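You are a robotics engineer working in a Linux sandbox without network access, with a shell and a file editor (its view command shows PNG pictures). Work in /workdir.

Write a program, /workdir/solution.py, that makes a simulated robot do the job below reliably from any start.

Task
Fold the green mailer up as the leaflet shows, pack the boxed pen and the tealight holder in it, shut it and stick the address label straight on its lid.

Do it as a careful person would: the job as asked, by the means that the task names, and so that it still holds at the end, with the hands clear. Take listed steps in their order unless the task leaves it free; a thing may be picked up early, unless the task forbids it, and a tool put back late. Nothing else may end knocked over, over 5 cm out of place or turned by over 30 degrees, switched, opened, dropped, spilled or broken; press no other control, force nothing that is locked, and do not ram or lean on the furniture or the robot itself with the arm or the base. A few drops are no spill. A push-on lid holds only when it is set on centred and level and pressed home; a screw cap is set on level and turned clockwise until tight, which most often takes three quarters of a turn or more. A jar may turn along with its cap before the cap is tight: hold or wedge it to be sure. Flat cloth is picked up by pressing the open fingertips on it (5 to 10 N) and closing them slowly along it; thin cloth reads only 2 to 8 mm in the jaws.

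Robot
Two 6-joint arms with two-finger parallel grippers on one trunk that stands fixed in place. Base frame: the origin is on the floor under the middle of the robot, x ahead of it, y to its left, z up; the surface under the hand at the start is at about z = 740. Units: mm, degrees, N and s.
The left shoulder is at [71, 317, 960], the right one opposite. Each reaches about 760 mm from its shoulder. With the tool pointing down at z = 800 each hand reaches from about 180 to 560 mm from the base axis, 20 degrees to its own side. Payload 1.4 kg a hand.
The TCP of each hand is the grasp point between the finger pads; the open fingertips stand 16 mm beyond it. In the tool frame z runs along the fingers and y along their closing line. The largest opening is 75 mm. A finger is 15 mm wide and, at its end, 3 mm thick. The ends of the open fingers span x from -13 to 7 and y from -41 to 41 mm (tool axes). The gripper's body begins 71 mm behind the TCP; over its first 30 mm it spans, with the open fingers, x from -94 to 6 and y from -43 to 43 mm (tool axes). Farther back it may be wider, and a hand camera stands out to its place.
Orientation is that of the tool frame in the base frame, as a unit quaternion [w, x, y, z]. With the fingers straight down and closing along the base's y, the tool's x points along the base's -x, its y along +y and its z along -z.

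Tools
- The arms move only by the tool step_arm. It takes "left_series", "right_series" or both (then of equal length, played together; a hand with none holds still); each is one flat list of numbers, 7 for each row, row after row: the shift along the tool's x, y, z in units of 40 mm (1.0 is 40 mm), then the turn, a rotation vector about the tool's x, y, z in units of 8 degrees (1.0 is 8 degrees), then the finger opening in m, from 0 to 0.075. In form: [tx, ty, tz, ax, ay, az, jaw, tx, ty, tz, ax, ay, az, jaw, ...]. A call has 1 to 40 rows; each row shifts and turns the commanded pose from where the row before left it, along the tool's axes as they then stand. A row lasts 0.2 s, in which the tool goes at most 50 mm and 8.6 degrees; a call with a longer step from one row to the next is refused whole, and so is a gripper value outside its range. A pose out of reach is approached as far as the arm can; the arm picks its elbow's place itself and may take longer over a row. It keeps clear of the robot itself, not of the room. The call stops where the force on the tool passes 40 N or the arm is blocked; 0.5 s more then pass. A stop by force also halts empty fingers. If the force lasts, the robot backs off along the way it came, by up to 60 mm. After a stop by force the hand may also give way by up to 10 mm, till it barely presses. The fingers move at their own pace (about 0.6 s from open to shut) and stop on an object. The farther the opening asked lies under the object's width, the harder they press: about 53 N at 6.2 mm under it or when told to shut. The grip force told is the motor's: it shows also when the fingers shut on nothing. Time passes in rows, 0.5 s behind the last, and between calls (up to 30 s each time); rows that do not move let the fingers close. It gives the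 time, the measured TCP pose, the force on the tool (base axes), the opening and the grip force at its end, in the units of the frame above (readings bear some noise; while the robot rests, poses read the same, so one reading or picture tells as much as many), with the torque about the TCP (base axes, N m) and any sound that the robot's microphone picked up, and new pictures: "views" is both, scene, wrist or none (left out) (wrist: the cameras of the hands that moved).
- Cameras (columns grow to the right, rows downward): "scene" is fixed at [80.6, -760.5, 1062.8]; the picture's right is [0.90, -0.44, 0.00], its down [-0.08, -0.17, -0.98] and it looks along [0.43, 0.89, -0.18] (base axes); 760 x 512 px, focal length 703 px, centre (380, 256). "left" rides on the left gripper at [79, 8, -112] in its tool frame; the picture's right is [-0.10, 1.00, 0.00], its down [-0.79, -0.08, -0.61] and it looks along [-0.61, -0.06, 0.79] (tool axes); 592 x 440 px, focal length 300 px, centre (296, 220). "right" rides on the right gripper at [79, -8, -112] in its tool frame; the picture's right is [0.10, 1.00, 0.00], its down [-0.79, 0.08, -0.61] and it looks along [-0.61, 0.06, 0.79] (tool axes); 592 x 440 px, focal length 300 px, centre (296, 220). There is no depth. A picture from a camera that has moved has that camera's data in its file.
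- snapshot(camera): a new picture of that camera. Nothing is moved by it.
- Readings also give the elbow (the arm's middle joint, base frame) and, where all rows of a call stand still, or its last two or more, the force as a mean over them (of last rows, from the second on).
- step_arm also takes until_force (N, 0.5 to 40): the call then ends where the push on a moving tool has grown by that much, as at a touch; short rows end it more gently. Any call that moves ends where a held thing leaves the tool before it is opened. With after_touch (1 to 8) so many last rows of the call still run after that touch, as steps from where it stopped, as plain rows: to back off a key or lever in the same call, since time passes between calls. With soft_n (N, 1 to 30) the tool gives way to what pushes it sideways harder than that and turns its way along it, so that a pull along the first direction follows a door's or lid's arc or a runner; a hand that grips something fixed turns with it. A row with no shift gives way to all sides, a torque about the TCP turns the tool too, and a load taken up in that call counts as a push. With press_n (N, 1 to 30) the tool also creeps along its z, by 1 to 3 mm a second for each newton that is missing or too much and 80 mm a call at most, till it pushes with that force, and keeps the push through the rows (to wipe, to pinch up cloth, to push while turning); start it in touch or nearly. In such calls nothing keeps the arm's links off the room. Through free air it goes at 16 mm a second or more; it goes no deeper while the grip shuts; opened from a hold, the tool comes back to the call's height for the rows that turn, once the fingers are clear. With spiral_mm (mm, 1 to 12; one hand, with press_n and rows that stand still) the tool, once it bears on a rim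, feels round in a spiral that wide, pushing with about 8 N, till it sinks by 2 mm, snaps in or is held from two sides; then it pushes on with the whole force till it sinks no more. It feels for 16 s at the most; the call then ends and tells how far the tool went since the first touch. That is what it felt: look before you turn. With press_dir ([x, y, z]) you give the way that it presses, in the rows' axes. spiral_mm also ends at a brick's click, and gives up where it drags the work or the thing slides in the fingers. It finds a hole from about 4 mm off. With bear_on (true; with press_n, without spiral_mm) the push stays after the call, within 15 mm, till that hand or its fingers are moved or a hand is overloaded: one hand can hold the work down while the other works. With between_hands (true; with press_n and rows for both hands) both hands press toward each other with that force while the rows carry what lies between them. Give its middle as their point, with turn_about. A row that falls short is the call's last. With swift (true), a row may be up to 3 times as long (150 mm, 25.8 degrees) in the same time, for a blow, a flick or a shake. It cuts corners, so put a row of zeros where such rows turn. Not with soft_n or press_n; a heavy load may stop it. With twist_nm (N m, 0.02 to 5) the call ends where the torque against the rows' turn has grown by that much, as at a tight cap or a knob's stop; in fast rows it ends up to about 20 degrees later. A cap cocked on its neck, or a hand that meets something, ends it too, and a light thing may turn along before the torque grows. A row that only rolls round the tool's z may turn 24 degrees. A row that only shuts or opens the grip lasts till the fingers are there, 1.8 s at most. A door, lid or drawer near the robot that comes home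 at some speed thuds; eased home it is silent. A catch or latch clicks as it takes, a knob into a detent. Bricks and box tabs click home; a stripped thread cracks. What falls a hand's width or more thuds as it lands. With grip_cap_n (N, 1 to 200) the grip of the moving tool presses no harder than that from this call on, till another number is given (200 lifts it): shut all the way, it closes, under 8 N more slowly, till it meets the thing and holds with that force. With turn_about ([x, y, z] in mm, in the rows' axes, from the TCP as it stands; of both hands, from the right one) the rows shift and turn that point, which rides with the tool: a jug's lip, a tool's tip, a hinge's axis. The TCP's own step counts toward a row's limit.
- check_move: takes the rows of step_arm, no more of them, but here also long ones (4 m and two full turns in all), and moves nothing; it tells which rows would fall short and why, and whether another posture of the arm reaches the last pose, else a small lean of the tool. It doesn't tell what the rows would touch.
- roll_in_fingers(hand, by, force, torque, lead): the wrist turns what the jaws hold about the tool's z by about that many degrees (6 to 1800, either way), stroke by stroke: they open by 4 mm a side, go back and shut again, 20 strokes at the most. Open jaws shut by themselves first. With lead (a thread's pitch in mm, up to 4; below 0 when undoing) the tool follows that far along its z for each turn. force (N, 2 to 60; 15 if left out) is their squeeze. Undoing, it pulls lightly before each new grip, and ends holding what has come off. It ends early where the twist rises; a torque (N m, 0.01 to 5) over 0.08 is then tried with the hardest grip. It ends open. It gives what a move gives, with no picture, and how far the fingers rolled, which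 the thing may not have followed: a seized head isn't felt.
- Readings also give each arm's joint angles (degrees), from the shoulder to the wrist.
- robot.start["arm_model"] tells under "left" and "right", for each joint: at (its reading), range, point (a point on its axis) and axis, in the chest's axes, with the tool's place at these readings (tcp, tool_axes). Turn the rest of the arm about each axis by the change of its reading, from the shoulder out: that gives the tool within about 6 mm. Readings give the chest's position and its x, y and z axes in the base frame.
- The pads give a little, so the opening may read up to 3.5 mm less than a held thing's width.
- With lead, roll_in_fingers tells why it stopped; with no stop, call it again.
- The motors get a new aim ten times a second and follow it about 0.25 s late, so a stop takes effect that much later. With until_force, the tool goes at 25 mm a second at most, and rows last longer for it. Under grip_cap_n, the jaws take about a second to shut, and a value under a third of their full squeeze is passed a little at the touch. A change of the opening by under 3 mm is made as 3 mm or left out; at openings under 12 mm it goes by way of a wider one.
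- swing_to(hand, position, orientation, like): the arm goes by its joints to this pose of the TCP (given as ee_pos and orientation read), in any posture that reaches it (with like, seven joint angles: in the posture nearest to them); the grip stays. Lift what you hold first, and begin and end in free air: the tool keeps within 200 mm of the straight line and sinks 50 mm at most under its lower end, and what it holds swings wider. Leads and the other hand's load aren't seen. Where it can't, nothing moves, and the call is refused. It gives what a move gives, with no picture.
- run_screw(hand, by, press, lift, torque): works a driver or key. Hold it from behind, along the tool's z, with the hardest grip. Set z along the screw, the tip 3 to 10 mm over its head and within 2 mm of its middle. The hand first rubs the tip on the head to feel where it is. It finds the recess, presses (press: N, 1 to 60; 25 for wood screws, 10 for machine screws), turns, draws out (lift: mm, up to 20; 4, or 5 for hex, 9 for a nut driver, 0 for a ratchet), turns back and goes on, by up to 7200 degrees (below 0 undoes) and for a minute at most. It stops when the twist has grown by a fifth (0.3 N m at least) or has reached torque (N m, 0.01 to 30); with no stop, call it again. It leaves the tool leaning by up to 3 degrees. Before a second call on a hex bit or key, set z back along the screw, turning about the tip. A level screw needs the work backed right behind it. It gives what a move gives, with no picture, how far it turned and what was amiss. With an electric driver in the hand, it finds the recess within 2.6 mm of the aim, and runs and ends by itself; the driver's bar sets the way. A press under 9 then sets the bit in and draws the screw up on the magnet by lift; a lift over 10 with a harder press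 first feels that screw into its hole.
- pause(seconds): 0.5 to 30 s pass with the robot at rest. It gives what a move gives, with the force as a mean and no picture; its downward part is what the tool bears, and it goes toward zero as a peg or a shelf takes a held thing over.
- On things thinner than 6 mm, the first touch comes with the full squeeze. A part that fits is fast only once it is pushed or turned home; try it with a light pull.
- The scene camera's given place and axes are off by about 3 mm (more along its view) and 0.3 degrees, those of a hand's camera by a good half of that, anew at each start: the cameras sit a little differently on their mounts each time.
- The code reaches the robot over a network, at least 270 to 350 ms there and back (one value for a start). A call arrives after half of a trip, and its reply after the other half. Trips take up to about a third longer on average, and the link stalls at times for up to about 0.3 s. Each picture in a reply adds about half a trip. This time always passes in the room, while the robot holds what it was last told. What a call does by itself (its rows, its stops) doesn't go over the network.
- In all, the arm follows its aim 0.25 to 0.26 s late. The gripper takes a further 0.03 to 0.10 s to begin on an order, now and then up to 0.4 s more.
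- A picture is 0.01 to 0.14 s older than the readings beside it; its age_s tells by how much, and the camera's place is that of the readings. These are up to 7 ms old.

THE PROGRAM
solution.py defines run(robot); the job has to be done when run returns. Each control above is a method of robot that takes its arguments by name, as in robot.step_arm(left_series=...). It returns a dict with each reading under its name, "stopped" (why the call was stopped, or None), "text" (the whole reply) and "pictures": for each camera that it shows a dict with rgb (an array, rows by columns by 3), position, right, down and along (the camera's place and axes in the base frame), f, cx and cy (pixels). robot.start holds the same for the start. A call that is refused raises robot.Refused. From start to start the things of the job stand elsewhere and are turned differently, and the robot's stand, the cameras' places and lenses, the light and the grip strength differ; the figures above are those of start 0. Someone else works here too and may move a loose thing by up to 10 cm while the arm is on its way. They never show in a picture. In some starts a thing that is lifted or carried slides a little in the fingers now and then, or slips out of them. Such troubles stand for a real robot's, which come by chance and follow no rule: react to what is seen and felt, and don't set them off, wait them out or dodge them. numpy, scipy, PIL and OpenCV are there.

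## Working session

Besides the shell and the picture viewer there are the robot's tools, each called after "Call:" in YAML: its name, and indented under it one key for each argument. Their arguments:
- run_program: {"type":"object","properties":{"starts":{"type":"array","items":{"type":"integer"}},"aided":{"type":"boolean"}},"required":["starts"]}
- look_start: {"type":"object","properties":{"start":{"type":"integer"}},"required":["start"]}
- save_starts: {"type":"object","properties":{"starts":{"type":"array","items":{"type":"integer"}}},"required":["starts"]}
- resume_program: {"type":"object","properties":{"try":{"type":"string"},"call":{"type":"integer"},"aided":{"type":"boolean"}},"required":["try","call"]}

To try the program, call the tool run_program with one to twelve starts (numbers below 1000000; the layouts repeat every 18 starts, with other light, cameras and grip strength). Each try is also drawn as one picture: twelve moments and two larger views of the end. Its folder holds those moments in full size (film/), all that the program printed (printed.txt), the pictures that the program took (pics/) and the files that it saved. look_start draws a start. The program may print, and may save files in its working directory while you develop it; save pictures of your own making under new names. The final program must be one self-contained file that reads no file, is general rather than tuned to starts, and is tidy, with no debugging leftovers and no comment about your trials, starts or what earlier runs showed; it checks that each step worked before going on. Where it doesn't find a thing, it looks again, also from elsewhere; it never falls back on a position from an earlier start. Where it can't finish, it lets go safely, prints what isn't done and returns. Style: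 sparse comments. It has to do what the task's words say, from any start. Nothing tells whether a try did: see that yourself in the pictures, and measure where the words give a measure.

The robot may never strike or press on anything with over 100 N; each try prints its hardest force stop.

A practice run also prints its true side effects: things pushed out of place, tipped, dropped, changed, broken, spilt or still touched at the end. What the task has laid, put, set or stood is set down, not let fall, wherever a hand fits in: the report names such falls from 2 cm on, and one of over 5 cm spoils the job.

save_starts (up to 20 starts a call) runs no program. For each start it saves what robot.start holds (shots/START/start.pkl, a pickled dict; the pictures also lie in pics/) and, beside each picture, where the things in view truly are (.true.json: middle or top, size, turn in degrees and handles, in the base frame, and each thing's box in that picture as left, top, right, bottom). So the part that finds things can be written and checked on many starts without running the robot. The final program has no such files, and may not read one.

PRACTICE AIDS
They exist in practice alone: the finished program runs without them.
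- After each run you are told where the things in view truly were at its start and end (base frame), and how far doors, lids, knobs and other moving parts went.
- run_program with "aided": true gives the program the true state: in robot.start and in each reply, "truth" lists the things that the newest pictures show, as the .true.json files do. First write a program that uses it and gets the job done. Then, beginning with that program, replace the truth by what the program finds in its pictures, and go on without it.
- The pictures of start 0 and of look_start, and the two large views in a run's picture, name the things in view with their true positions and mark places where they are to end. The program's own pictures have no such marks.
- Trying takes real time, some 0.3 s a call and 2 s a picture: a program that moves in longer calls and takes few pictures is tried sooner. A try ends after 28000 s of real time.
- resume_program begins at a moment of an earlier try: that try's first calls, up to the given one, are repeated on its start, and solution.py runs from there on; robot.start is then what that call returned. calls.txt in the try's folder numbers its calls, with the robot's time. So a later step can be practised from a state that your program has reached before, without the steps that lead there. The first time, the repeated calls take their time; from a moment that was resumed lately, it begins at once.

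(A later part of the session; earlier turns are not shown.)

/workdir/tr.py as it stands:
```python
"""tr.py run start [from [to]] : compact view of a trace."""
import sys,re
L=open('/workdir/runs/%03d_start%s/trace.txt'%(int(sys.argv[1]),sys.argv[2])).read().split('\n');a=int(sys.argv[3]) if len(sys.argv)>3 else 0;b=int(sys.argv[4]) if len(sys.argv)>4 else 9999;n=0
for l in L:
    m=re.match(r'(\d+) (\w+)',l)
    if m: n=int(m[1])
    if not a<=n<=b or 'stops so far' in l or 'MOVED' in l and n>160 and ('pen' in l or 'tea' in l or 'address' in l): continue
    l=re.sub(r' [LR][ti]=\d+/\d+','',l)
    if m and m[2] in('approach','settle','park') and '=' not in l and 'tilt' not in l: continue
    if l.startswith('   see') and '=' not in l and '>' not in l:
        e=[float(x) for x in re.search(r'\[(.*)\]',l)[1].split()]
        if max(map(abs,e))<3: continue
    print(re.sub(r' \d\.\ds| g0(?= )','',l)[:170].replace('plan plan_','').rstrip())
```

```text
truly, parts that move: green mailer front wall turns from 90 (shut) to 0 (open) degrees: 0 at the start, 0 to 153.2 on the way, 89.3 at the end; green mailer left inner wall turns from 90 (shut) to 0 (open) degrees: 0 at the start, 0 to 111.2 on the way, 97.4 at the end; green mailer right front ear turns from 90 (shut) to 0 (open) degrees: -0 at the start, -41.9 to 172 on the way, 89.5 at the end; green mailer left wall top turns from 90 (shut) to 0 (open) degrees: 0 at the start, 0 to 98.9 on the way, 82 at the end; green mailer left back ear turns from 90 (shut) to 0 (open) degrees: 0 at the start, -33.1 to 170.9 on the way, 89.5 at the end; green mailer left outer wall turns from 90 (shut) to 0 (open) degrees: -0 at the start, -3.1 to 90.4 on the way, 89.7 at the end; green mailer right outer wall turns from 90 (shut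) to 0 (open) degrees: -0 at the start, -0 to 90.4 on the way, 89.7 at the end; green mailer right wall top turns from 90 (shut) to 0 (open) degrees: 0 at the start, 0 to 99.4 on the way, 80.1 at the end
calls 26 70 101 141 176 198 209 246 283 284

start 211: the program ran to its end; ended at 1036 s after 315 calls; force stops 0; side effects: none; picture: runs/106_start211/film.png
truly, at the start (base frame, mm): green mailer middle [320.0, -145.0, 741.0], turned -64.0 degrees; boxed pen middle [499.0, 196.0, 758.0], turned -114.0 degrees; green mailer inside top [324.0, -144.0, 743.0], turned -64.0 degrees; tealight holder middle [409.0, 217.0, 759.0], turned -116.0 degrees; address label middle [266.0, -524.0, 815.0], turned -70.0 degrees; green mailer right outer wall middle [378.0, -265.0, 741.0], turned to -0.0 degrees (shut 90.0, open 0.0); green mailer left wall top middle [245.0, 8.0, 741.0], turned to 0.0 degrees (shut 90.0, open 0.0); green mailer left inner wall middle [229.0, 42.0, 741.0], turned to 0.0 degrees (shut 90.0, open 0.0); green mailer right wall top middle [395.0, -299.0, 741.0], turned to 0.0 degrees (shut 90.0, open 0.0); green mailer left outer wall middle [262.0, -26.0, 741.0], turned to -0.0 degrees (shut 90.0, open 0.0); green mailer right front ear middle [290.0, -295.0, 741.0], turned to -0.0 degrees (shut 90.0, open 0.0); green mailer left back ear middle [350.0, 4.0, 741.0], turned to 0.0 degrees (shut 90.0, open 0.0); green mailer right inner wall middle [411.0, -333.0, 741.0], turned to 0.0 degrees (shut 90.0, open 0.0); green mailer right back ear middle [456.0, -214.0, 741.0], turned to 0.0 degrees (shut 90.0, open 0.0); green mailer front wall middle [236.0, -186.0, 741.0], turned to 0.0 degrees (shut 90.0, open 0.0); green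 mailer left front ear middle [184.0, -77.0, 741.0], turned to -0.0 degrees (shut 90.0, open 0.0)
truly, at the end (base frame, mm): green mailer middle [372.0, -37.0, 741.0], turned -96.0 degrees; address label middle [370.0, -56.0, 810.0], turned -96.0 degrees; label feeder middle [305.0, -511.0, 777.0], turned -71.0 degrees; green mailer right wall top middle [362.0, -132.0, 811.0], turned to 84.7 degrees (shut 90.0, open 0.0); green mailer right outer wall middle [361.0, -135.0, 776.0], turned to 89.6 degrees (shut 90.0, open 0.0); green mailer right front ear middle [329.0, -129.0, 775.0], turned to 89.5 degrees (shut 90.0, open 0.0); green mailer right inner wall middle [362.0, -128.0, 777.0], turned to 94.7 degrees (shut 90.0, open 0.0); green mailer right lid wing middle [364.0, -123.0, 782.0], turned to 91.8 degrees (shut 90.0, open 0.0); order board middle [460.0, 228.0, 744.0], turned -120.0 degrees; green mailer left wall top middle [382.0, 57.0, 811.0], turned to 82.6 degrees (shut 90.0, open 0.0); green mailer lid middle [372.0, -38.0, 808.0], turned to 91.2 degrees (shut 90.0, open 0.0); green mailer left outer wall middle [382.0, 60.0, 776.0], turned to 89.6 degrees (shut 90.0, open 0.0); green mailer left inner wall middle [381.0, 53.0, 777.0], turned to 96.7 degrees (shut 90.0, open 0.0); green mailer left lid wing middle [381.0, 43.0, 783.0], turned to 103.1 degrees (shut 90.0, open 0.0); green mailer front wall middle [313.0, -31.0, 776.0], turned to 89.3 degrees (shut 90.0, open 0.0); green mailer tuck flap middle [316.0, -32.0, 775.0], turned to 88.4 degrees (shut 90.0, open 0.0)
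truly, parts that move: green mailer right outer wall turns from 90 (shut) to 0 (open) degrees: -0 at the start, -0 to 90.4 on the way, 89.6 at the end; green mailer left wall top turns from 90 (shut) to 0 (open) degrees: 0 at the start, 0 to 99.3 on the way, 82.6 at the end; green mailer left inner wall turns from 90 (shut) to 0 (open) degrees: 0 at the start, 0 to 104.6 on the way, 96.7 at the end; green mailer right wall top turns from 90 (shut) to 0 (open) degrees: 0 at the start, 0 to 99.5 on the way, 84.7 at the end; green mailer left outer wall turns from 90 (shut) to 0 (open) degrees: -0 at the start, -0.2 to 90.4 on the way, 89.6 at the end; green mailer right front ear turns from 90 (shut) to 0 (open) degrees: -0 at the start, -47.4 to 172 on the way, 89.5 at the end; green mailer left back ear turns from 90 (shut) to 0 (open) degrees: 0 at the start, -36.6 to 167.5 on the way, 89.5 at the end; green mailer right inner wall turns from 90 (shut) to 0 (open) degrees: 0 at the start, 0 to 103.2 on the way, 94.7 at the end
Trouble: a move fell short
calls 26 68 126 170 206 232 248 286 314 315

start 212: the program ran to its end; ended at 1009 s after 305 calls; force stops 1, the hardest at 40 N; side effects: none; picture: runs/106_start212/film.png
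truly, at the start (base frame, mm): green mailer middle [432.0, -72.0, 741.0], turned -42.0 degrees; boxed pen middle [437.0, 371.0, 758.0], turned -12.0 degrees; green mailer inside top [435.0, -69.0, 743.0], turned -42.0 degrees; tealight holder middle [434.0, 278.0, 759.0], turned -14.0 degrees; address label middle [373.0, -443.0, 815.0], turned -67.0 degrees; green mailer left inner wall middle [277.0, 67.0, 741.0], turned to 0.0 degrees (shut 90.0, open 0.0); green mailer left wall top middle [305.0, 42.0, 741.0], turned to -0.0 degrees (shut 90.0, open 0.0); green mailer left back ear middle [404.0, 77.0, 741.0], turned to 0.0 degrees (shut 90.0, open 0.0); green mailer left outer wall middle [333.0, 16.0, 741.0], turned to -0.0 degrees (shut 90.0, open 0.0); green mailer front wall middle [370.0, -142.0, 741.0], turned to 0.0 degrees (shut 90.0, open 0.0); green mailer left front ear middle [281.0, -60.0, 741.0], turned to -0.0 degrees (shut 90.0, open 0.0); green mailer left lid wing middle [472.0, 141.0, 741.0], turned to 0.0 degrees (shut 90.0, open 0.0); green mailer right front ear middle [461.0, -222.0, 741.0], turned to -0.0 degrees (shut 90.0, open 0.0); order board middle [425.0, 322.0, 744.0], turned -14.0 degrees; green mailer back wall middle [495.0, -2.0, 741.0], turned to -0.0 degrees (shut 90.0, open 0.0); green mailer right outer wall middle [532.0, -161.0, 741.0], turned to -0.0 degrees (shut 90.0, open 0.0)
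truly, at the end (base frame, mm): green mailer middle [409.0, 4.0, 741.0], turned -85.0 degrees; address label middle [404.0, -16.0, 810.0], turned -85.0 degrees; label feeder middle [409.0, -428.0, 777.0], turned -67.0 degrees; order board middle [428.0, 324.0, 744.0], turned -13.0 degrees; green mailer left wall top middle [401.0, 99.0, 811.0], turned to 81.7 degrees (shut 90.0, open 0.0); green mailer right wall top middle [418.0, -91.0, 811.0], turned to 82.6 degrees (shut 90.0, open 0.0); green mailer left outer wall middle [400.0, 102.0, 776.0], turned to 89.7 degrees (shut 90.0, open 0.0); green mailer left inner wall middle [401.0, 95.0, 778.0], turned to 97.7 degrees (shut 90.0, open 0.0); green mailer right outer wall middle [418.0, -94.0, 776.0], turned to 89.6 degrees (shut 90.0, open 0.0); green mailer left lid wing middle [403.0, 85.0, 783.0], turned to 103.0 degrees (shut 90.0, open 0.0); green mailer right inner wall middle [417.0, -87.0, 777.0], turned to 96.8 degrees (shut 90.0, open 0.0); green mailer front wall middle [350.0, -1.0, 776.0], turned to 89.3 degrees (shut 90.0, open 0.0); green mailer tuck flap middle [353.0, -1.0, 775.0], turned to 88.4 degrees (shut 90.0, open 0.0); green mailer lid middle [409.0, 4.0, 808.0], turned to 91.2 degrees (shut 90.0, open 0.0); green mailer back wall middle [467.0, 9.0, 776.0], turned to 91.1 degrees (shut 90.0, open 0.0)
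truly, parts that move: green mailer left inner wall turns from 90 (shut) to 0 (open) degrees: 0 at the start, 0 to 108.3 on the way, 97.7 at the end; green mailer left wall top turns from 90 (shut) to 0 (open) degrees: -0 at the start, -0 to 99.1 on the way, 81.7 at the end; green mailer left back ear turns from 90 (shut) to 0 (open) degrees: 0 at the start, -33.6 to 172 on the way, 89.5 at the end; green mailer left outer wall turns from 90 (shut) to 0 (open) degrees: -0 at the start, -0 to 90.4 on the way, 89.7 at the end; green mailer front wall turns from 90 (shut) to 0 (open) degrees: 0 at the start, -0.1 to 154 on the way, 89.3 at the end; green mailer left front ear turns from 90 (shut) to 0 (open) degrees: -0 at the start, -44.1 to 171.9 on the way, 89.5 at the end; green mailer left lid wing turns from 90 (shut) to 0 (open) degrees: 0 at the start, -1.9 to 172 on the way, 103 at the end; green mailer right front ear turns from 90 (shut) to 0 (open) degrees: -0 at the start, -43.8 to 172 on the way, 89.5 at the end
Trouble: stopped in row 22 (left hand): the force on the tool passed its limit 
calls 26 73 110 147 178 204 216 253 304 305

start 215: the program ran to its end; ended at 864 s after 270 calls; force stops 0; side effects: none; picture: runs/106_start215/film.png
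truly, at the start (base frame, mm): green mailer middle [444.0, 45.0, 741.0], turned -103.0 degrees; boxed pen middle [514.0, 362.0, 758.0], turned -179.0 degrees; green mailer inside top [448.0, 44.0, 743.0], turned -103.0 degrees; tealight holder middle [495.0, 452.0, 759.0], turned 179.0 degrees; address label middle [409.0, -340.0, 815.0], turned -97.0 degrees; green mailer right front ear middle [327.0, -52.0, 741.0], turned to -0.0 degrees (shut 90.0, open 0.0); green mailer front wall middle [353.0, 66.0, 741.0], turned to 0.0 degrees (shut 90.0, open 0.0); green mailer right outer wall middle [414.0, -85.0, 741.0], turned to -0.0 degrees (shut 90.0, open 0.0); green mailer right wall top middle [405.0, -121.0, 741.0], turned to 0.0 degrees (shut 90.0, open 0.0); green mailer right inner wall middle [397.0, -158.0, 741.0], turned to 0.0 degrees (shut 90.0, open 0.0); green mailer right back ear middle [506.0, -94.0, 741.0], turned to 0.0 degrees (shut 90.0, open 0.0); green mailer left front ear middle [381.0, 184.0, 741.0], turned to -0.0 degrees (shut 90.0, open 0.0); green mailer back wall middle [535.0, 24.0, 741.0], turned to -0.0 degrees (shut 90.0, open 0.0); green mailer left outer wall middle [474.0, 175.0, 741.0], turned to -0.0 degrees (shut 90.0, open 0.0); order board middle [515.0, 412.0, 744.0], turned 179.0 degrees; green mailer left wall top middle [482.0, 211.0, 741.0], turned to 0.0 degrees (shut 90.0, open 0.0)
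truly, at the end (base frame, mm): green mailer middle [415.0, 24.0, 741.0], turned -85.0 degrees; address label middle [420.0, 6.0, 810.0], turned -81.0 degrees; label feeder middle [448.0, -345.0, 777.0], turned -97.0 degrees; green mailer left wall top middle [407.0, 119.0, 811.0], turned to 82.1 degrees (shut 90.0, open 0.0); green mailer left outer wall middle [407.0, 122.0, 776.0], turned to 89.7 degrees (shut 90.0, open 0.0); green mailer left inner wall middle [407.0, 115.0, 777.0], turned to 97.3 degrees (shut 90.0, open 0.0); order board middle [515.0, 412.0, 744.0], turned 179.0 degrees; green mailer left lid wing middle [409.0, 105.0, 783.0], turned to 103.1 degrees (shut 90.0, open 0.0); green mailer right wall top middle [423.0, -71.0, 810.0], turned to 91.2 degrees (shut 90.0, open 0.0); green mailer right front ear middle [390.0, -74.0, 775.0], turned to 89.5 degrees (shut 90.0, open 0.0); green mailer right outer wall middle [423.0, -74.0, 776.0], turned to 89.6 degrees (shut 90.0, open 0.0); green mailer right inner wall middle [423.0, -67.0, 776.0], turned to 88.2 degrees (shut 90.0, open 0.0); green mailer right lid wing middle [423.0, -62.0, 782.0], turned to 92.4 degrees (shut 90.0, open 0.0); green mailer lid middle [415.0, 24.0, 808.0], turned to 91.3 degrees (shut 90.0, open 0.0); green mailer front wall middle [356.0, 19.0, 776.0], turned to 89.3 degrees (shut 90.0, open 0.0); green mailer tuck flap middle [359.0, 19.0, 775.0], turned to 88.3 degrees (shut 90.0, open 0.0)
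truly, parts that move: green mailer right front ear turns from 90 (shut) to 0 (open) degrees: -0 at the start, -46.3 to 172 on the way, 89.5 at the end; green mailer front wall turns from 90 (shut) to 0 (open) degrees: 0 at the start, 0 to 154.9 on the way, 89.3 at the end; green mailer right outer wall turns from 90 (shut) to 0 (open) degrees: -0 at the start, -0 to 90.4 on the way, 89.6 at the end; green mailer right wall top turns from 90 (shut) to 0 (open) degrees: 0 at the start, -0.1 to 99.3 on the way, 91.2 at the end; green mailer right inner wall turns from 90 (shut) to 0 (open) degrees: 0 at the start, -0.1 to 111 on the way, 88.2 at the end; green mailer right back ear turns from 90 (shut) to 0 (open) degrees: 0 at the start, -1.8 to 172 on the way, 89.5 at the end; green mailer left front ear turns from 90 (shut) to 0 (open) degrees: -0 at the start, -46.1 to 172 on the way, 89.5 at the end; green mailer back wall turns from 90 (shut) to 0 (open) degrees: -0 at the start, -0 to 141.2 on the way, 91 at the end
calls 26 51 82 120 157 182 198 237 269 270

start 224: the program ran to its end; ended at 874 s after 267 calls; force stops 1, the hardest at 40 N; side effects: none; picture: runs/106_start224/film.png
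truly, at the start (base frame, mm): green mailer middle [336.0, 7.0, 741.0], turned -57.0 degrees; boxed pen middle [238.0, 454.0, 758.0], turned 40.0 degrees; green mailer inside top [340.0, 9.0, 743.0], turned -57.0 degrees; tealight holder middle [310.0, 395.0, 759.0], turned 38.0 degrees; address label middle [224.0, -367.0, 815.0], turned -96.0 degrees; green mailer front wall middle [259.0, -45.0, 741.0], turned to 0.0 degrees (shut 90.0, open 0.0); green mailer left front ear middle [193.0, 57.0, 741.0], turned to -0.0 degrees (shut 90.0, open 0.0); green mailer right front ear middle [326.0, -145.0, 741.0], turned to -0.0 degrees (shut 90.0, open 0.0); green mailer left outer wall middle [263.0, 118.0, 741.0], turned to -0.0 degrees (shut 90.0, open 0.0); green mailer right outer wall middle [410.0, -104.0, 741.0], turned to -0.0 degrees (shut 90.0, open 0.0); green mailer back wall middle [415.0, 58.0, 741.0], turned to -0.0 degrees (shut 90.0, open 0.0); green mailer left wall top middle [243.0, 149.0, 741.0], turned to 0.0 degrees (shut 90.0, open 0.0); green mailer left back ear middle [347.0, 159.0, 741.0], turned to 0.0 degrees (shut 90.0, open 0.0); green mailer left inner wall middle [222.0, 181.0, 741.0], turned to 0.0 degrees (shut 90.0, open 0.0); green mailer right wall top middle [430.0, -136.0, 741.0], turned to 0.0 degrees (shut 90.0, open 0.0); green mailer left lid wing middle [430.0, 203.0, 741.0], turned to 0.0 degrees (shut 90.0, open 0.0)
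truly, at the end (base frame, mm): green mailer middle [418.0, 42.0, 741.0], turned -82.0 degrees; address label middle [423.0, 22.0, 810.0], turned -82.0 degrees; label feeder middle [263.0, -371.0, 777.0], turned -96.0 degrees; order board middle [269.0, 414.0, 744.0], turned 38.0 degrees; green mailer left wall top middle [405.0, 136.0, 811.0], turned to 79.9 degrees (shut 90.0, open 0.0); green mailer left outer wall middle [404.0, 139.0, 776.0], turned to 89.7 degrees (shut 90.0, open 0.0); green mailer left inner wall middle [405.0, 132.0, 778.0], turned to 99.4 degrees (shut 90.0, open 0.0); green mailer left lid wing middle [408.0, 122.0, 783.0], turned to 103.1 degrees (shut 90.0, open 0.0); green mailer right wall top middle [431.0, -53.0, 811.0], turned to 81.1 degrees (shut 90.0, open 0.0); green mailer lid middle [418.0, 42.0, 808.0], turned to 91.3 degrees (shut 90.0, open 0.0); green mailer front wall middle [359.0, 34.0, 776.0], turned to 89.3 degrees (shut 90.0, open 0.0); green mailer tuck flap middle [362.0, 34.0, 775.0], turned to 88.4 degrees (shut 90.0, open 0.0); green mailer right outer wall middle [431.0, -56.0, 776.0], turned to 89.7 degrees (shut 90.0, open 0.0); green mailer right inner wall middle [430.0, -49.0, 778.0], turned to 98.2 degrees (shut 90.0, open 0.0); green mailer right lid wing middle [431.0, -44.0, 782.0], turned to 92.0 degrees (shut 90.0, open 0.0); green mailer back wall middle [476.0, 49.0, 776.0], turned to 91.0 degrees (shut 90.0, open 0.0)
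truly, parts that move: green mailer front wall turns from 90 (shut) to 0 (open) degrees: 0 at the start, 0 to 153.4 on the way, 89.3 at the end; green mailer left front ear turns from 90 (shut) to 0 (open) degrees: -0 at the start, -41.3 to 172 on the way, 89.5 at the end; green mailer right front ear turns from 90 (shut) to 0 (open) degrees: -0 at the start, -41.7 to 172 on the way, 89.5 at the end; green mailer left outer wall turns from 90 (shut) to 0 (open) degrees: -0 at the start, -0.5 to 90.5 on the way, 89.7 at the end; green mailer right outer wall turns from 90 (shut) to 0 (open) degrees: -0 at the start, -0 to 90.4 on the way, 89.7 at the end; green mailer back wall turns from 90 (shut) to 0 (open) degrees: -0 at the start, -0 to 141.9 on the way, 91 at the end; green mailer left wall top turns from 90 (shut) to 0 (open) degrees: 0 at the start, 0 to 99.1 on the way, 79.9 at the end; green mailer left back ear turns from 90 (shut) to 0 (open) degrees: 0 at the start, -35 to 171.2 on the way, 89.5 at the end
Trouble: stopped in row 15 (left hand): the force on the tool passed its limit 
calls 24 48 76 113 144 169 183 220 266 267

start 226: the program ran to its end; ended at 1275 s after 379 calls; force stops 0; side effects: none; picture: runs/106_start226/film.png
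truly, at the start (base frame, mm): green mailer middle [293.0, -54.0, 741.0], turned -74.0 degrees; boxed pen middle [465.0, 404.0, 758.0], turned -6.0 degrees; green mailer inside top [296.0, -53.0, 743.0], turned -74.0 degrees; tealight holder middle [472.0, 312.0, 759.0], turned -8.0 degrees; address label middle [244.0, -358.0, 815.0], turned -105.0 degrees; green mailer left inner wall middle [235.0, 146.0, 741.0], turned to 0.0 degrees (shut 90.0, open 0.0); green mailer left wall top middle [245.0, 110.0, 741.0], turned to 0.0 degrees (shut 90.0, open 0.0); green mailer front wall middle [203.0, -80.0, 741.0], turned to 0.0 degrees (shut 90.0, open 0.0); green mailer left outer wall middle [256.0, 74.0, 741.0], turned to -0.0 degrees (shut 90.0, open 0.0); green mailer left back ear middle [348.0, 88.0, 741.0], turned to 0.0 degrees (shut 90.0, open 0.0); green mailer right front ear middle [237.0, -196.0, 741.0], turned to -0.0 degrees (shut 90.0, open 0.0); green mailer right outer wall middle [329.0, -182.0, 741.0], turned to -0.0 degrees (shut 90.0, open 0.0); green mailer back wall middle [383.0, -28.0, 741.0], turned to -0.0 degrees (shut 90.0, open 0.0); green mailer right wall top middle [340.0, -218.0, 741.0], turned to 0.0 degrees (shut 90.0, open 0.0); green mailer right back ear middle [415.0, -145.0, 741.0], turned to 0.0 degrees (shut 90.0, open 0.0); green mailer left lid wing middle [440.0, 105.0, 741.0], turned to 0.0 degrees (shut 90.0, open 0.0)
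truly, at the end (base frame, mm): green mailer middle [426.0, 32.0, 741.0], turned -83.0 degrees; address label middle [256.0, -338.0, 815.0], turned -130.0 degrees; label feeder middle [283.0, -370.0, 777.0], turned -107.0 degrees; order board middle [458.0, 354.0, 744.0], turned -8.0 degrees; green mailer left wall top middle [413.0, 126.0, 811.0], turned to 80.7 degrees (shut 90.0, open 0.0); green mailer left outer wall middle [413.0, 129.0, 776.0], turned to 89.7 degrees (shut 90.0, open 0.0); green mailer left inner wall middle [414.0, 122.0, 778.0], turned to 98.6 degrees (shut 90.0, open 0.0); green mailer left lid wing middle [417.0, 112.0, 783.0], turned to 103.2 degrees (shut 90.0, open 0.0); green mailer right wall top middle [438.0, -63.0, 811.0], turned to 81.4 degrees (shut 90.0, open 0.0); green mailer right front ear middle [405.0, -67.0, 775.0], turned to 89.5 degrees (shut 90.0, open 0.0); green mailer right outer wall middle [438.0, -66.0, 776.0], turned to 89.7 degrees (shut 90.0, open 0.0); green mailer right inner wall middle [437.0, -59.0, 778.0], turned to 97.9 degrees (shut 90.0, open 0.0); green mailer lid middle [426.0, 32.0, 808.0], turned to 91.5 degrees (shut 90.0, open 0.0); green mailer front wall middle [367.0, 24.0, 776.0], turned to 89.4 degrees (shut 90.0, open 0.0); green mailer tuck flap middle [370.0, 24.0, 775.0], turned to 88.1 degrees (shut 90.0, open 0.0); green mailer back wall middle [484.0, 39.0, 776.0], turned to 90.8 degrees (shut 90.0, open 0.0)
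truly, parts that move: green mailer left inner wall turns from 90 (shut) to 0 (open) degrees: 0 at the start, 0 to 105.7 on the way, 98.6 at the end; green mailer left wall top turns from 90 (shut) to 0 (open) degrees: 0 at the start, 0 to 97.9 on the way, 80.7 at the end; green mailer front wall turns from 90 (shut) to 0 (open) degrees: 0 at the start, 0 to 156.3 on the way, 89.4 at the end; green mailer left outer wall turns from 90 (shut) to 0 (open) degrees: -0 at the start, -0 to 90.4 on the way, 89.7 at the end; green mailer left back ear turns from 90 (shut) to 0 (open) degrees: 0 at the start, -34.9 to 171.8 on the way, 89.5 at the end; green mailer right front ear turns from 90 (shut) to 0 (open) degrees: -0 at the start, -51.7 to 172 on the way, 89.5 at the end; green mailer right outer wall turns from 90 (shut) to 0 (open) degrees: -0 at the start, -0 to 90.4 on the way, 89.7 at the end; green mailer back wall turns from 90 (shut) to 0 (open) degrees: -0 at the start, -0 to 142.3 on the way, 90.8 at the end
Trouble: a move fell short
Trouble: the tabs of the left wall did not click home
Trouble: stopped in row 5 (left hand): the held thing left the tool; the comman
Trouble: a move fell short
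Trouble: a move fell short
Trouble: a move fell short
Trouble: a move fell short
ERROR in stick on the label @379 Failed() 
calls 25 60 97 193 225 247 278 315

start 229: the program ran to its end; ended at 1100 s after 326 calls; force stops 0; side effects: none; picture: runs/106_start229/film.png
truly, at the start (base frame, mm): green mailer middle [320.0, -145.0, 741.0], turned -64.0 degrees; boxed pen middle [499.0, 196.0, 758.0], turned -114.0 degrees; green mailer inside top [324.0, -144.0, 743.0], turned -64.0 degrees; tealight holder middle [409.0, 217.0, 759.0], turned -116.0 degrees; address label middle [266.0, -524.0, 815.0], turned -70.0 degrees; green mailer right outer wall middle [378.0, -265.0, 741.0], turned to -0.0 degrees (shut 90.0, open 0.0); green mailer right front ear middle [290.0, -295.0, 741.0], turned to -0.0 degrees (shut 90.0, open 0.0); green mailer front wall middle [236.0, -186.0, 741.0], turned to 0.0 degrees (shut 90.0, open 0.0); green mailer right wall top middle [395.0, -299.0, 741.0], turned to 0.0 degrees (shut 90.0, open 0.0); green mailer left wall top middle [245.0, 8.0, 741.0], turned to 0.0 degrees (shut 90.0, open 0.0); green mailer left inner wall middle [229.0, 42.0, 741.0], turned to 0.0 degrees (shut 90.0, open 0.0); green mailer left outer wall middle [262.0, -26.0, 741.0], turned to -0.0 degrees (shut 90.0, open 0.0); green mailer left back ear middle [350.0, 4.0, 741.0], turned to 0.0 degrees (shut 90.0, open 0.0); green mailer right inner wall middle [411.0, -333.0, 741.0], turned to 0.0 degrees (shut 90.0, open 0.0); green mailer right back ear middle [456.0, -214.0, 741.0], turned to 0.0 degrees (shut 90.0, open 0.0); green mailer back wall middle [404.0, -104.0, 741.0], turned to -0.0 degrees (shut 90.0, open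 0.0)
truly, at the end (base frame, mm): green mailer middle [377.0, -35.0, 741.0], turned -94.0 degrees; address label middle [378.0, -56.0, 810.0], turned -94.0 degrees; label feeder middle [305.0, -511.0, 777.0], turned -71.0 degrees; green mailer right wall top middle [370.0, -130.0, 811.0], turned to 79.6 degrees (shut 90.0, open 0.0); green mailer right front ear middle [337.0, -128.0, 775.0], turned to 89.5 degrees (shut 90.0, open 0.0); green mailer right outer wall middle [370.0, -133.0, 776.0], turned to 89.7 degrees (shut 90.0, open 0.0); green mailer right inner wall middle [371.0, -126.0, 778.0], turned to 99.7 degrees (shut 90.0, open 0.0); green mailer right lid wing middle [372.0, -121.0, 782.0], turned to 92.2 degrees (shut 90.0, open 0.0); order board middle [454.0, 218.0, 744.0], turned -116.0 degrees; green mailer left wall top middle [383.0, 60.0, 811.0], turned to 81.2 degrees (shut 90.0, open 0.0); green mailer left outer wall middle [384.0, 63.0, 776.0], turned to 89.7 degrees (shut 90.0, open 0.0); green mailer lid middle [377.0, -35.0, 808.0], turned to 91.3 degrees (shut 90.0, open 0.0); green mailer left inner wall middle [383.0, 56.0, 778.0], turned to 98.1 degrees (shut 90.0, open 0.0); green mailer left lid wing middle [384.0, 46.0, 783.0], turned to 103.1 degrees (shut 90.0, open 0.0); green mailer front wall middle [318.0, -31.0, 776.0], turned to 89.4 degrees (shut 90.0, open 0.0); green mailer tuck flap middle [321.0, -31.0, 775.0], turned to 88.3 degrees (shut 90.0, open 0.0)
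truly, parts that move: green mailer right outer wall turns from 90 (shut) to 0 (open) degrees: -0 at the start, -0 to 90.4 on the way, 89.7 at the end; green mailer right front ear turns from 90 (shut) to 0 (open) degrees: -0 at the start, -41.7 to 172 on the way, 89.5 at the end; green mailer front wall turns from 90 (shut) to 0 (open) degrees: 0 at the start, 0 to 153.1 on the way, 89.4 at the end; green mailer right wall top turns from 90 (shut) to 0 (open) degrees: 0 at the start, 0 to 99.2 on the way, 79.6 at the end; green mailer left wall top turns from 90 (shut) to 0 (open) degrees: 0 at the start, 0 to 99.4 on the way, 81.2 at the end; green mailer left inner wall turns from 90 (shut) to 0 (open) degrees: 0 at the start, 0 to 111 on the way, 98.1 at the end; green mailer left outer wall turns from 90 (shut) to 0 (open) degrees: -0 at the start, -0.4 to 90.4 on the way, 89.7 at the end; green mailer left back ear turns from 90 (shut) to 0 (open) degrees: 0 at the start, -36.3 to 172 on the way, 89.5 at the end
Trouble: the left hand has not got the ear
Trouble: a move fell short
calls 26 95 145 184 216 243 256 293 325 326

start 230: the program ran to its end; ended at 982 s after 315 calls; force stops 0; side effects: none; picture: runs/106_start230/film.png
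truly, at the start (base frame, mm): green mailer middle [432.0, -72.0, 741.0], turned -42.0 degrees; boxed pen middle [437.0, 371.0, 758.0], turned -12.0 degrees; green mailer inside top [435.0, -69.0, 743.0], turned -42.0 degrees; tealight holder middle [434.0, 278.0, 759.0], turned -14.0 degrees; address label middle [373.0, -443.0, 815.0], turned -67.0 degrees; green mailer front wall middle [370.0, -142.0, 741.0], turned to 0.0 degrees (shut 90.0, open 0.0); green mailer left front ear middle [281.0, -60.0, 741.0], turned to -0.0 degrees (shut 90.0, open 0.0); green mailer left inner wall middle [277.0, 67.0, 741.0], turned to 0.0 degrees (shut 90.0, open 0.0); green mailer left wall top middle [305.0, 42.0, 741.0], turned to -0.0 degrees (shut 90.0, open 0.0); green mailer left back ear middle [404.0, 77.0, 741.0], turned to 0.0 degrees (shut 90.0, open 0.0); green mailer left outer wall middle [333.0, 16.0, 741.0], turned to -0.0 degrees (shut 90.0, open 0.0); green mailer right front ear middle [461.0, -222.0, 741.0], turned to -0.0 degrees (shut 90.0, open 0.0); green mailer left lid wing middle [472.0, 141.0, 741.0], turned to 0.0 degrees (shut 90.0, open 0.0); green mailer right outer wall middle [532.0, -161.0, 741.0], turned to -0.0 degrees (shut 90.0, open 0.0); order board middle [425.0, 322.0, 744.0], turned -14.0 degrees; green mailer back wall middle [495.0, -2.0, 741.0], turned to -0.0 degrees (shut 90.0, open 0.0)
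truly, at the end (base frame, mm): green mailer middle [408.0, 15.0, 741.0], turned -88.0 degrees; address label middle [403.0, -4.0, 810.0], turned -87.0 degrees; label feeder middle [409.0, -428.0, 777.0], turned -67.0 degrees; order board middle [425.0, 322.0, 744.0], turned -14.0 degrees; green mailer left wall top middle [406.0, 110.0, 811.0], turned to 81.8 degrees (shut 90.0, open 0.0); green mailer right wall top middle [411.0, -80.0, 811.0], turned to 80.3 degrees (shut 90.0, open 0.0); green mailer left outer wall middle [405.0, 114.0, 776.0], turned to 89.7 degrees (shut 90.0, open 0.0); green mailer left inner wall middle [406.0, 107.0, 778.0], turned to 97.5 degrees (shut 90.0, open 0.0); green mailer right front ear middle [378.0, -81.0, 775.0], turned to 89.5 degrees (shut 90.0, open 0.0); green mailer left lid wing middle [407.0, 96.0, 783.0], turned to 103.1 degrees (shut 90.0, open 0.0); green mailer right outer wall middle [411.0, -83.0, 776.0], turned to 89.7 degrees (shut 90.0, open 0.0); green mailer right inner wall middle [411.0, -76.0, 778.0], turned to 99.0 degrees (shut 90.0, open 0.0); green mailer lid middle [409.0, 15.0, 808.0], turned to 91.3 degrees (shut 90.0, open 0.0); green mailer front wall middle [349.0, 13.0, 776.0], turned to 89.3 degrees (shut 90.0, open 0.0); green mailer tuck flap middle [352.0, 14.0, 775.0], turned to 88.3 degrees (shut 90.0, open 0.0); green mailer back wall middle [467.0, 17.0, 776.0], turned to 91.0 degrees (shut 90.0, open 0.0)
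truly, parts that move: green mailer front wall turns from 90 (shut) to 0 (open) degrees: 0 at the start, -0.1 to 153.9 on the way, 89.3 at the end; green mailer left front ear turns from 90 (shut) to 0 (open) degrees: -0 at the start, -43.2 to 172 on the way, 89.5 at the end; green mailer left inner wall turns from 90 (shut) to 0 (open) degrees: 0 at the start, 0 to 109.1 on the way, 97.5 at the end; green mailer left wall top turns from 90 (shut) to 0 (open) degrees: -0 at the start, -0 to 98.5 on the way, 81.8 at the end; green mailer left back ear turns from 90 (shut) to 0 (open) degrees: 0 at the start, -36.1 to 172 on the way, 89.5 at the end; green mailer left outer wall turns from 90 (shut) to 0 (open) degrees: -0 at the start, -0 to 90.4 on the way, 89.7 at the end; green mailer right front ear turns from 90 (shut) to 0 (open) degrees: -0 at the start, -42.8 to 172 on the way, 89.5 at the end; green mailer left lid wing turns from 90 (shut) to 0 (open) degrees: 0 at the start, 0 to 172 on the way, 103.1 at the end
calls 26 97 132 170 201 228 240 277 314 315

start 232: the program ran to its end; ended at 865 s after 274 calls; force stops 0; side effects: none; picture: runs/106_start232/film.png
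truly, at the start (base frame, mm): green mailer middle [319.0, 114.0, 741.0], turned -69.0 degrees; boxed pen middle [517.0, 513.0, 758.0], turned -32.0 degrees; green mailer inside top [323.0, 115.0, 743.0], turned -69.0 degrees; tealight holder middle [483.0, 427.0, 759.0], turned -34.0 degrees; address label middle [342.0, -307.0, 815.0], turned -94.0 degrees; green mailer right front ear middle [277.0, -33.0, 741.0], turned to -0.0 degrees (shut 90.0, open 0.0); green mailer right outer wall middle [367.0, -11.0, 741.0], turned to -0.0 degrees (shut 90.0, open 0.0); green mailer right wall top middle [381.0, -46.0, 741.0], turned to 0.0 degrees (shut 90.0, open 0.0); green mailer front wall middle [232.0, 80.0, 741.0], turned to 0.0 degrees (shut 90.0, open 0.0); green mailer right inner wall middle [394.0, -81.0, 741.0], turned to 0.0 degrees (shut 90.0, open 0.0); green mailer right back ear middle [449.0, 33.0, 741.0], turned to 0.0 degrees (shut 90.0, open 0.0); green mailer back wall middle [407.0, 147.0, 741.0], turned to -0.0 degrees (shut 90.0, open 0.0); green mailer left front ear middle [190.0, 194.0, 741.0], turned to -0.0 degrees (shut 90.0, open 0.0); green mailer left outer wall middle [272.0, 238.0, 741.0], turned to -0.0 degrees (shut 90.0, open 0.0); green mailer right lid wing middle [533.0, 75.0, 741.0], turned to 0.0 degrees (shut 90.0, open 0.0); label feeder middle [381.0, -310.0, 777.0], turned -94.0 degrees
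truly, at the end (base frame, mm): green mailer middle [423.0, 54.0, 741.0], turned -82.0 degrees; address label middle [425.0, 37.0, 810.0], turned -76.0 degrees; label feeder middle [381.0, -310.0, 777.0], turned -94.0 degrees; green mailer left wall top middle [411.0, 149.0, 811.0], turned to 82.3 degrees (shut 90.0, open 0.0); green mailer left outer wall middle [410.0, 152.0, 776.0], turned to 89.6 degrees (shut 90.0, open 0.0); green mailer left inner wall middle [411.0, 145.0, 777.0], turned to 97.1 degrees (shut 90.0, open 0.0); green mailer left lid wing middle [414.0, 135.0, 783.0], turned to 103.1 degrees (shut 90.0, open 0.0); order board middle [489.0, 471.0, 744.0], turned -34.0 degrees; green mailer lid middle [424.0, 54.0, 808.0], turned to 91.2 degrees (shut 90.0, open 0.0); green mailer front wall middle [365.0, 47.0, 776.0], turned to 89.3 degrees (shut 90.0, open 0.0); green mailer tuck flap middle [368.0, 47.0, 775.0], turned to 88.4 degrees (shut 90.0, open 0.0); green mailer right wall top middle [436.0, -40.0, 811.0], turned to 80.5 degrees (shut 90.0, open 0.0); green mailer right front ear middle [403.0, -44.0, 775.0], turned to 89.5 degrees (shut 90.0, open 0.0); green mailer right outer wall middle [437.0, -43.0, 776.0], turned to 89.7 degrees (shut 90.0, open 0.0); green mailer right inner wall middle [436.0, -36.0, 778.0], turned to 98.8 degrees (shut 90.0, open 0.0); green mailer back wall middle [481.0, 62.0, 776.0], turned to 91.1 degrees (shut 90.0, open 0.0)
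truly, parts that move: green mailer right front ear turns from 90 (shut) to 0 (open) degrees: -0 at the start, -39.4 to 172 on the way, 89.5 at the end; green mailer right outer wall turns from 90 (shut) to 0 (open) degrees: -0 at the start, -0.4 to 90.4 on the way, 89.7 at the end; green mailer right wall top turns from 90 (shut) to 0 (open) degrees: 0 at the start, -0.3 to 99.5 on the way, 80.5 at the end; green mailer front wall turns from 90 (shut) to 0 (open) degrees: 0 at the start, -0.1 to 152.6 on the way, 89.3 at the end; green mailer right inner wall turns from 90 (shut) to 0 (open) degrees: 0 at the start, -0.3 to 108.8 on the way, 98.8 at the end; green mailer right back ear turns from 90 (shut) to 0 (open) degrees: 0 at the start, -1.1 to 167.2 on the way, 89.5 at the end; green mailer back wall turns from 90 (shut) to 0 (open) degrees: -0 at the start, -0 to 140.4 on the way, 91.1 at the end; green mailer left front ear turns from 90 (shut) to 0 (open) degrees: -0 at the start, -39.7 to 172 on the way, 89.5 at the end
calls 25 52 95 133 169 189 202 239 273 274

start 233: the program ran to its end; ended at 889 s after 276 calls; force stops 0; side effects: none; picture: runs/106_start233/film.png
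truly, at the start (base frame, mm): green mailer middle [444.0, 45.0, 741.0], turned -103.0 degrees; boxed pen middle [514.0, 362.0, 758.0], turned -179.0 degrees; green mailer inside top [448.0, 44.0, 743.0], turned -103.0 degrees; tealight holder middle [495.0, 452.0, 759.0], turned 179.0 degrees; address label middle [409.0, -340.0, 815.0], turned -97.0 degrees; green mailer left front ear middle [381.0, 184.0, 741.0], turned to -0.0 degrees (shut 90.0, open 0.0); label feeder middle [448.0, -345.0, 777.0], turned -97.0 degrees; green mailer left wall top middle [482.0, 211.0, 741.0], turned to 0.0 degrees (shut 90.0, open 0.0); green mailer left outer wall middle [474.0, 175.0, 741.0], turned to -0.0 degrees (shut 90.0, open 0.0); green mailer left inner wall middle [491.0, 248.0, 741.0], turned to 0.0 degrees (shut 90.0, open 0.0); green mailer front wall middle [353.0, 66.0, 741.0], turned to 0.0 degrees (shut 90.0, open 0.0); green mailer left back ear middle [561.0, 142.0, 741.0], turned to 0.0 degrees (shut 90.0, open 0.0); order board middle [515.0, 412.0, 744.0], turned 179.0 degrees; green mailer right inner wall middle [397.0, -158.0, 741.0], turned to 0.0 degrees (shut 90.0, open 0.0); green mailer right front ear middle [327.0, -52.0, 741.0], turned to -0.0 degrees (shut 90.0, open 0.0); green mailer back wall middle [535.0, 24.0, 741.0], turned to -0.0 degrees (shut 90.0, open 0.0)
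truly, at the end (base frame, mm): green mailer middle [419.0, 49.0, 741.0], turned -82.0 degrees; address label middle [420.0, 29.0, 810.0], turned -82.0 degrees; label feeder middle [448.0, -345.0, 777.0], turned -97.0 degrees; green mailer left wall top middle [406.0, 143.0, 811.0], turned to 81.1 degrees (shut 90.0, open 0.0); green mailer left outer wall middle [405.0, 147.0, 776.0], turned to 89.7 degrees (shut 90.0, open 0.0); green mailer left inner wall middle [406.0, 140.0, 778.0], turned to 98.2 degrees (shut 90.0, open 0.0); green mailer left lid wing middle [409.0, 130.0, 783.0], turned to 103.1 degrees (shut 90.0, open 0.0); order board middle [523.0, 414.0, 744.0], turned -178.0 degrees; green mailer right wall top middle [433.0, -45.0, 811.0], turned to 80.4 degrees (shut 90.0, open 0.0); green mailer lid middle [419.0, 49.0, 808.0], turned to 91.3 degrees (shut 90.0, open 0.0); green mailer right front ear middle [400.0, -50.0, 775.0], turned to 89.5 degrees (shut 90.0, open 0.0); green mailer front wall middle [360.0, 41.0, 776.0], turned to 89.3 degrees (shut 90.0, open 0.0); green mailer tuck flap middle [363.0, 41.0, 775.0], turned to 88.4 degrees (shut 90.0, open 0.0); green mailer right outer wall middle [433.0, -48.0, 776.0], turned to 89.7 degrees (shut 90.0, open 0.0); green mailer right inner wall middle [432.0, -41.0, 778.0], turned to 98.9 degrees (shut 90.0, open 0.0); green mailer back wall middle [477.0, 58.0, 776.0], turned to 91.0 degrees (shut 90.0, open 0.0)
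truly, parts that move: green mailer left front ear turns from 90 (shut) to 0 (open) degrees: -0 at the start, -41.7 to 172 on the way, 89.5 at the end; green mailer left wall top turns from 90 (shut) to 0 (open) degrees: 0 at the start, 0 to 99 on the way, 81.1 at the end; green mailer left outer wall turns from 90 (shut) to 0 (open) degrees: -0 at the start, -1.8 to 90.4 on the way, 89.7 at the end; green mailer left inner wall turns from 90 (shut) to 0 (open) degrees: 0 at the start, 0 to 111.1 on the way, 98.2 at the end; green mailer front wall turns from 90 (shut) to 0 (open) degrees: 0 at the start, -0.4 to 153.4 on the way, 89.3 at the end; green mailer left back ear turns from 90 (shut) to 0 (open) degrees: 0 at the start, -35.4 to 168.1 on the way, 89.5 at the end; green mailer right inner wall turns from 90 (shut) to 0 (open) degrees: 0 at the start, 0 to 110.9 on the way, 98.9 at the end; green mailer right front ear turns from 90 (shut) to 0 (open) degrees: -0 at the start, -42.1 to 172 on the way, 89.5 at the end
calls 26 58 89 128 159 186 201 238 275 276
```

```bash
cd /workdir && for d in runs/106_start*; do echo "$(basename $d) $(grep -E 'lab\(' $d/trace.txt | tail -1 | grep -oE 'lab\(.*')  $(grep grasp $d/trace.txt | tail -1 | cut -c1-110)"; done; grep TROUBLE runs/106*/trace.txt | cut -c10-190; python3 tr.py 106 226 315 379 | grep -v review | cut -c1-210
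```

```text
106_start207 lab(19,-4,70 y0 t2)     grasp [ 18.5 -33.8  36. ] [ 19.9 -34.9  36. ] [45. 45. 15.]
106_start209 lab(21,3,70 y-1 t2)     grasp [ 15.  -39.9  92.5] [ 14.9 -40.3  92. ] [90. 62. 15.]
106_start210 lab(21,1,70 y-1 t2)     grasp [ 13.5 -37.3  78.5] [ 13.2 -38.1  79. ] [82.5 62.  15. ]
106_start211 lab(19,0,70 y0 t2)     grasp [ 16.9 -41.5  95. ] [ 16.1 -41.9  94.5] [90. 62. 15.]
106_start212 lab(19,-7,70 y0 t2)     grasp [ 26.6 -36.8  18. ] [ 27.6 -34.5  17.5] [22.5 45.  15. ]
106_start215 lab(18,3,70 y4 t2)     grasp [ 14.2 -32.2  53. ] [ 13.2 -32.7  53. ] [60. 45. 15.]
106_start224 lab(21,2,70 y0 t2)     grasp [ 29.1 -32.4 106.5] [ 29.4 -32.6 106.5] [97.5 62.   9. ]
106_start226 lab(347,-214,75 y-47 t0)  
106_start229 lab(21,2,70 y0 t2)     grasp [ 11.4 -37.   86. ] [ 12.5 -35.9  86. ] [82.5 62.  15. ]
106_start230 lab(19,-6,70 y1 t2)     grasp [ 29.4 -33.5  18. ] [ 30.9 -34.1  18. ] [22.5 45.  15. ]
106_start232 lab(17,0,70 y6 t2)     grasp [ 13.7 -31.3  49.5] [ 13.2 -32.3  49.5] [60. 50. 15.]
106_start233 lab(20,-2,70 y0 t2)     grasp [ 22.1 -31.9  44. ] [ 21.5 -32.8  44. ] [52.5 45.  15. ]
start209/trace.txt:TROUBLE @61 the left hand has not got the ear raise_back:1670 turn_wall:1655 take_ear:1645 check_hold:1184
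start211/trace.txt:TROUBLE @76 a move fell short raise_front:1687 turn_wall:1655 take_ear:1622 move:1170
start212/trace.txt:TROUBLE @285 stopped in row 22 (left hand): the force on the tool passed  label:2430 move:1046 play:1021
start224/trace.txt:TROUBLE @247 stopped in row 15 (left hand): the force on the tool passed  label:2430 move:1046 play:1021
start226/trace.txt:TROUBLE @49 a move fell short raise_back:1674 let_go:1055 move:1046 play:1026
start226/trace.txt:TROUBLE @152 the tabs of the left wall did not click home first_side:1897 latch:1873
start226/trace.txt:TROUBLE @254 stopped in row 5 (left hand): the held thing left the tool;  <lambda>:2446 pack:2075 take:2037 move:1046
start226/trace.txt:TROUBLE @328 a move fell short label:2422 stick_label:2392 take_label:2356 move:1046
start226/trace.txt:TROUBLE @345 a move fell short label:2422 stick_label:2392 take_label:2356 move:1046
start226/trace.txt:TROUBLE @361 a move fell short label:2422 stick_label:2392 take_label:2356 move:1046
start226/trace.txt:TROUBLE @377 a move fell short label:2422 stick_label:2392 take_label:2356 move:1046
start229/trace.txt:TROUBLE @61 the left hand has not got the ear raise_back:1670 turn_wall:1655 take_ear:1645 check_hold:1184
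start229/trace.txt:TROUBLE @97 a move fell short raise_front:1687 turn_wall:1655 take_ear:1622 move:1170
316 take_label:2345 R e 1,-1,-1 F 1,1,0 g36 dM -2,-4,0  lab(365,-228,75 y-23 t0)
317 take_label:2351 R e -2,-1,-1 F 1,0,1 g36 dM -2,-4,0  lab(365,-228,75 y-23 t0)
320 take_label:2353 R e 3,0,1 F 0,-5,0 g36 dM -2,-4,0  lab(365,-228,75 y-23 t0)
321 take_label:2359 R e 0,1,0 F -2,0,0 dM -2,-4,0  lab(364,-229,75 y-22 t0)
322 take_label:2345 R e 0,0,-2 F 0,0,1 g36 dM -2,-4,0  lab(364,-229,75 y-22 t0)
323 take_label:2351 R e -1,1,0 F -2,-1,2 g36 dM -2,-4,0  lab(364,-229,75 y-22 t0)
324 take_label:2353 R e 2,0,0 F 3,1,-1 g36 dM -2,-4,0  lab(364,-228,79 y-22 t13)
325 take_label:2359 R e 0,0,-1 F 0,0,0 dM -2,-4,0  lab(347,-214,75 y-47 t0)
326 take_label:2345 R e -2,0,-1 F -2,0,1 g22 dM -2,-4,0  lab(347,-214,75 y-47 t0)
  ! 327 right hand out of reach, approached as far as the arm can: row 1 (row 1: the arm would meet the robot's body; short by 6.0 mm and 0.0 degrees)
327 take_label:2351 R e 0,0,0 F -2,1,0 g22 dM -2,-4,0  lab(347,-214,75 y-47 t0)
  ! 328 right hand out of reach, approached as far as the arm can: row 1 (row 1: the arm would meet the robot's body; short by 11.0 mm and 0.0 degrees)
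328 take_label:2356 R e 0,0,0 F 0,1,1 g22 dM -2,-4,0  lab(347,-214,75 y-47 t0)
TROUBLE @328 a move fell short label:2422 stick_label:2392 take_label:2356 move:1046
  ! 329 stopped in row 7 (right hand): the arm was blocked (arm near the robot's body); the commanded pose is now the measured one FL [-0.5, -0.4, -0.1] FR [0.1, 0.7, -0.
329 let_go:1055 R e 0,0,0 F -1,0,0 g47 dM -2,-4,0
330 let_go:1055 R e 1,0,0 F -1,0,-2 g47 dM -2,-4,0
   see approach:1379 err [1.5 3.1 0.2] Lw=95/103
343 take_label:2345 R e -1,0,-1 F 2,-2,-1 g22 dM -2,-3,0  lab(347,-214,75 y-47 t0)
  ! 344 right hand out of reach, approached as far as the arm can: row 1 (row 1: the arm would meet the robot's body; short by 5.0 mm and 0.0 degrees)
344 take_label:2351 R e 0,0,0 F 2,-1,1 g22 dM -2,-3,0  lab(347,-214,75 y-47 t0)
  ! 345 right hand out of reach, approached as far as the arm can: row 1 (row 1: the arm would meet the robot's body; short by 11.0 mm and 0.0 degrees)
345 take_label:2356 R e 0,0,0 F 0,1,1 g22 dM -2,-3,0  lab(347,-214,75 y-47 t0)
TROUBLE @345 a move fell short label:2422 stick_label:2392 take_label:2356 move:1046
346 let_go:1055 R e -1,0,-1 F -2,0,0 g47 dM -2,-3,0
   see approach:1379 err [1.6 3.1 0.2] Lw=95/103
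359 take_label:2345 R e -1,-1,2 F 1,1,0 g22 dM -2,-3,0  lab(347,-214,75 y-47 t0)
  ! 360 right hand out of reach, approached as far as the arm can: row 1 (row 1: the arm would meet the robot's body; short by 5.0 mm and 0.0 degrees)
360 take_label:2351 R e 0,0,0 F 1,0,2 g22 dM -2,-3,0  lab(347,-214,75 y-47 t0)
  ! 361 right hand out of reach, approached as far as the arm can: row 1 (row 1: the arm would meet the robot's body; short by 11.0 mm and 0.0 degrees)
361 take_label:2356 R e 0,0,0 F 0,0,1 g22 dM -2,-3,0  lab(347,-214,75 y-47 t0)
TROUBLE @361 a move fell short label:2422 stick_label:2392 take_label:2356 move:1046
362 let_go:1055 R e -1,0,0 F -3,0,0 g47 dM -2,-3,0
   see approach:1379 err [1.9 3.3 0.3] Lw=95/103
375 take_label:2345 R e -3,-1,1 F -2,-2,0 g22 dM -2,-3,0  lab(347,-214,75 y-47 t0)
  ! 376 right hand out of reach, approached as far as the arm can: row 1 (row 1: the arm would meet the robot's body; short by 5.0 mm and 0.0 degrees)
376 take_label:2351 R e 0,0,0 F -1,1,2 g22 dM -2,-3,0  lab(347,-214,75 y-47 t0)
  ! 377 right hand out of reach, approached as far as the arm can: row 1 (row 1: the arm would meet the robot's body; short by 11.0 mm and 0.0 degrees)
377 take_label:2356 R e 0,0,0 F 0,1,1 g22 dM -2,-3,0  lab(347,-214,75 y-47 t0)
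TROUBLE @377 a move fell short label:2422 stick_label:2392 take_label:2356 move:1046
378 let_go:1055 R e -1,1,-1 F -4,0,0 g47 dM -2,-3,0
ERROR in stick on the label @379 Failed()
```

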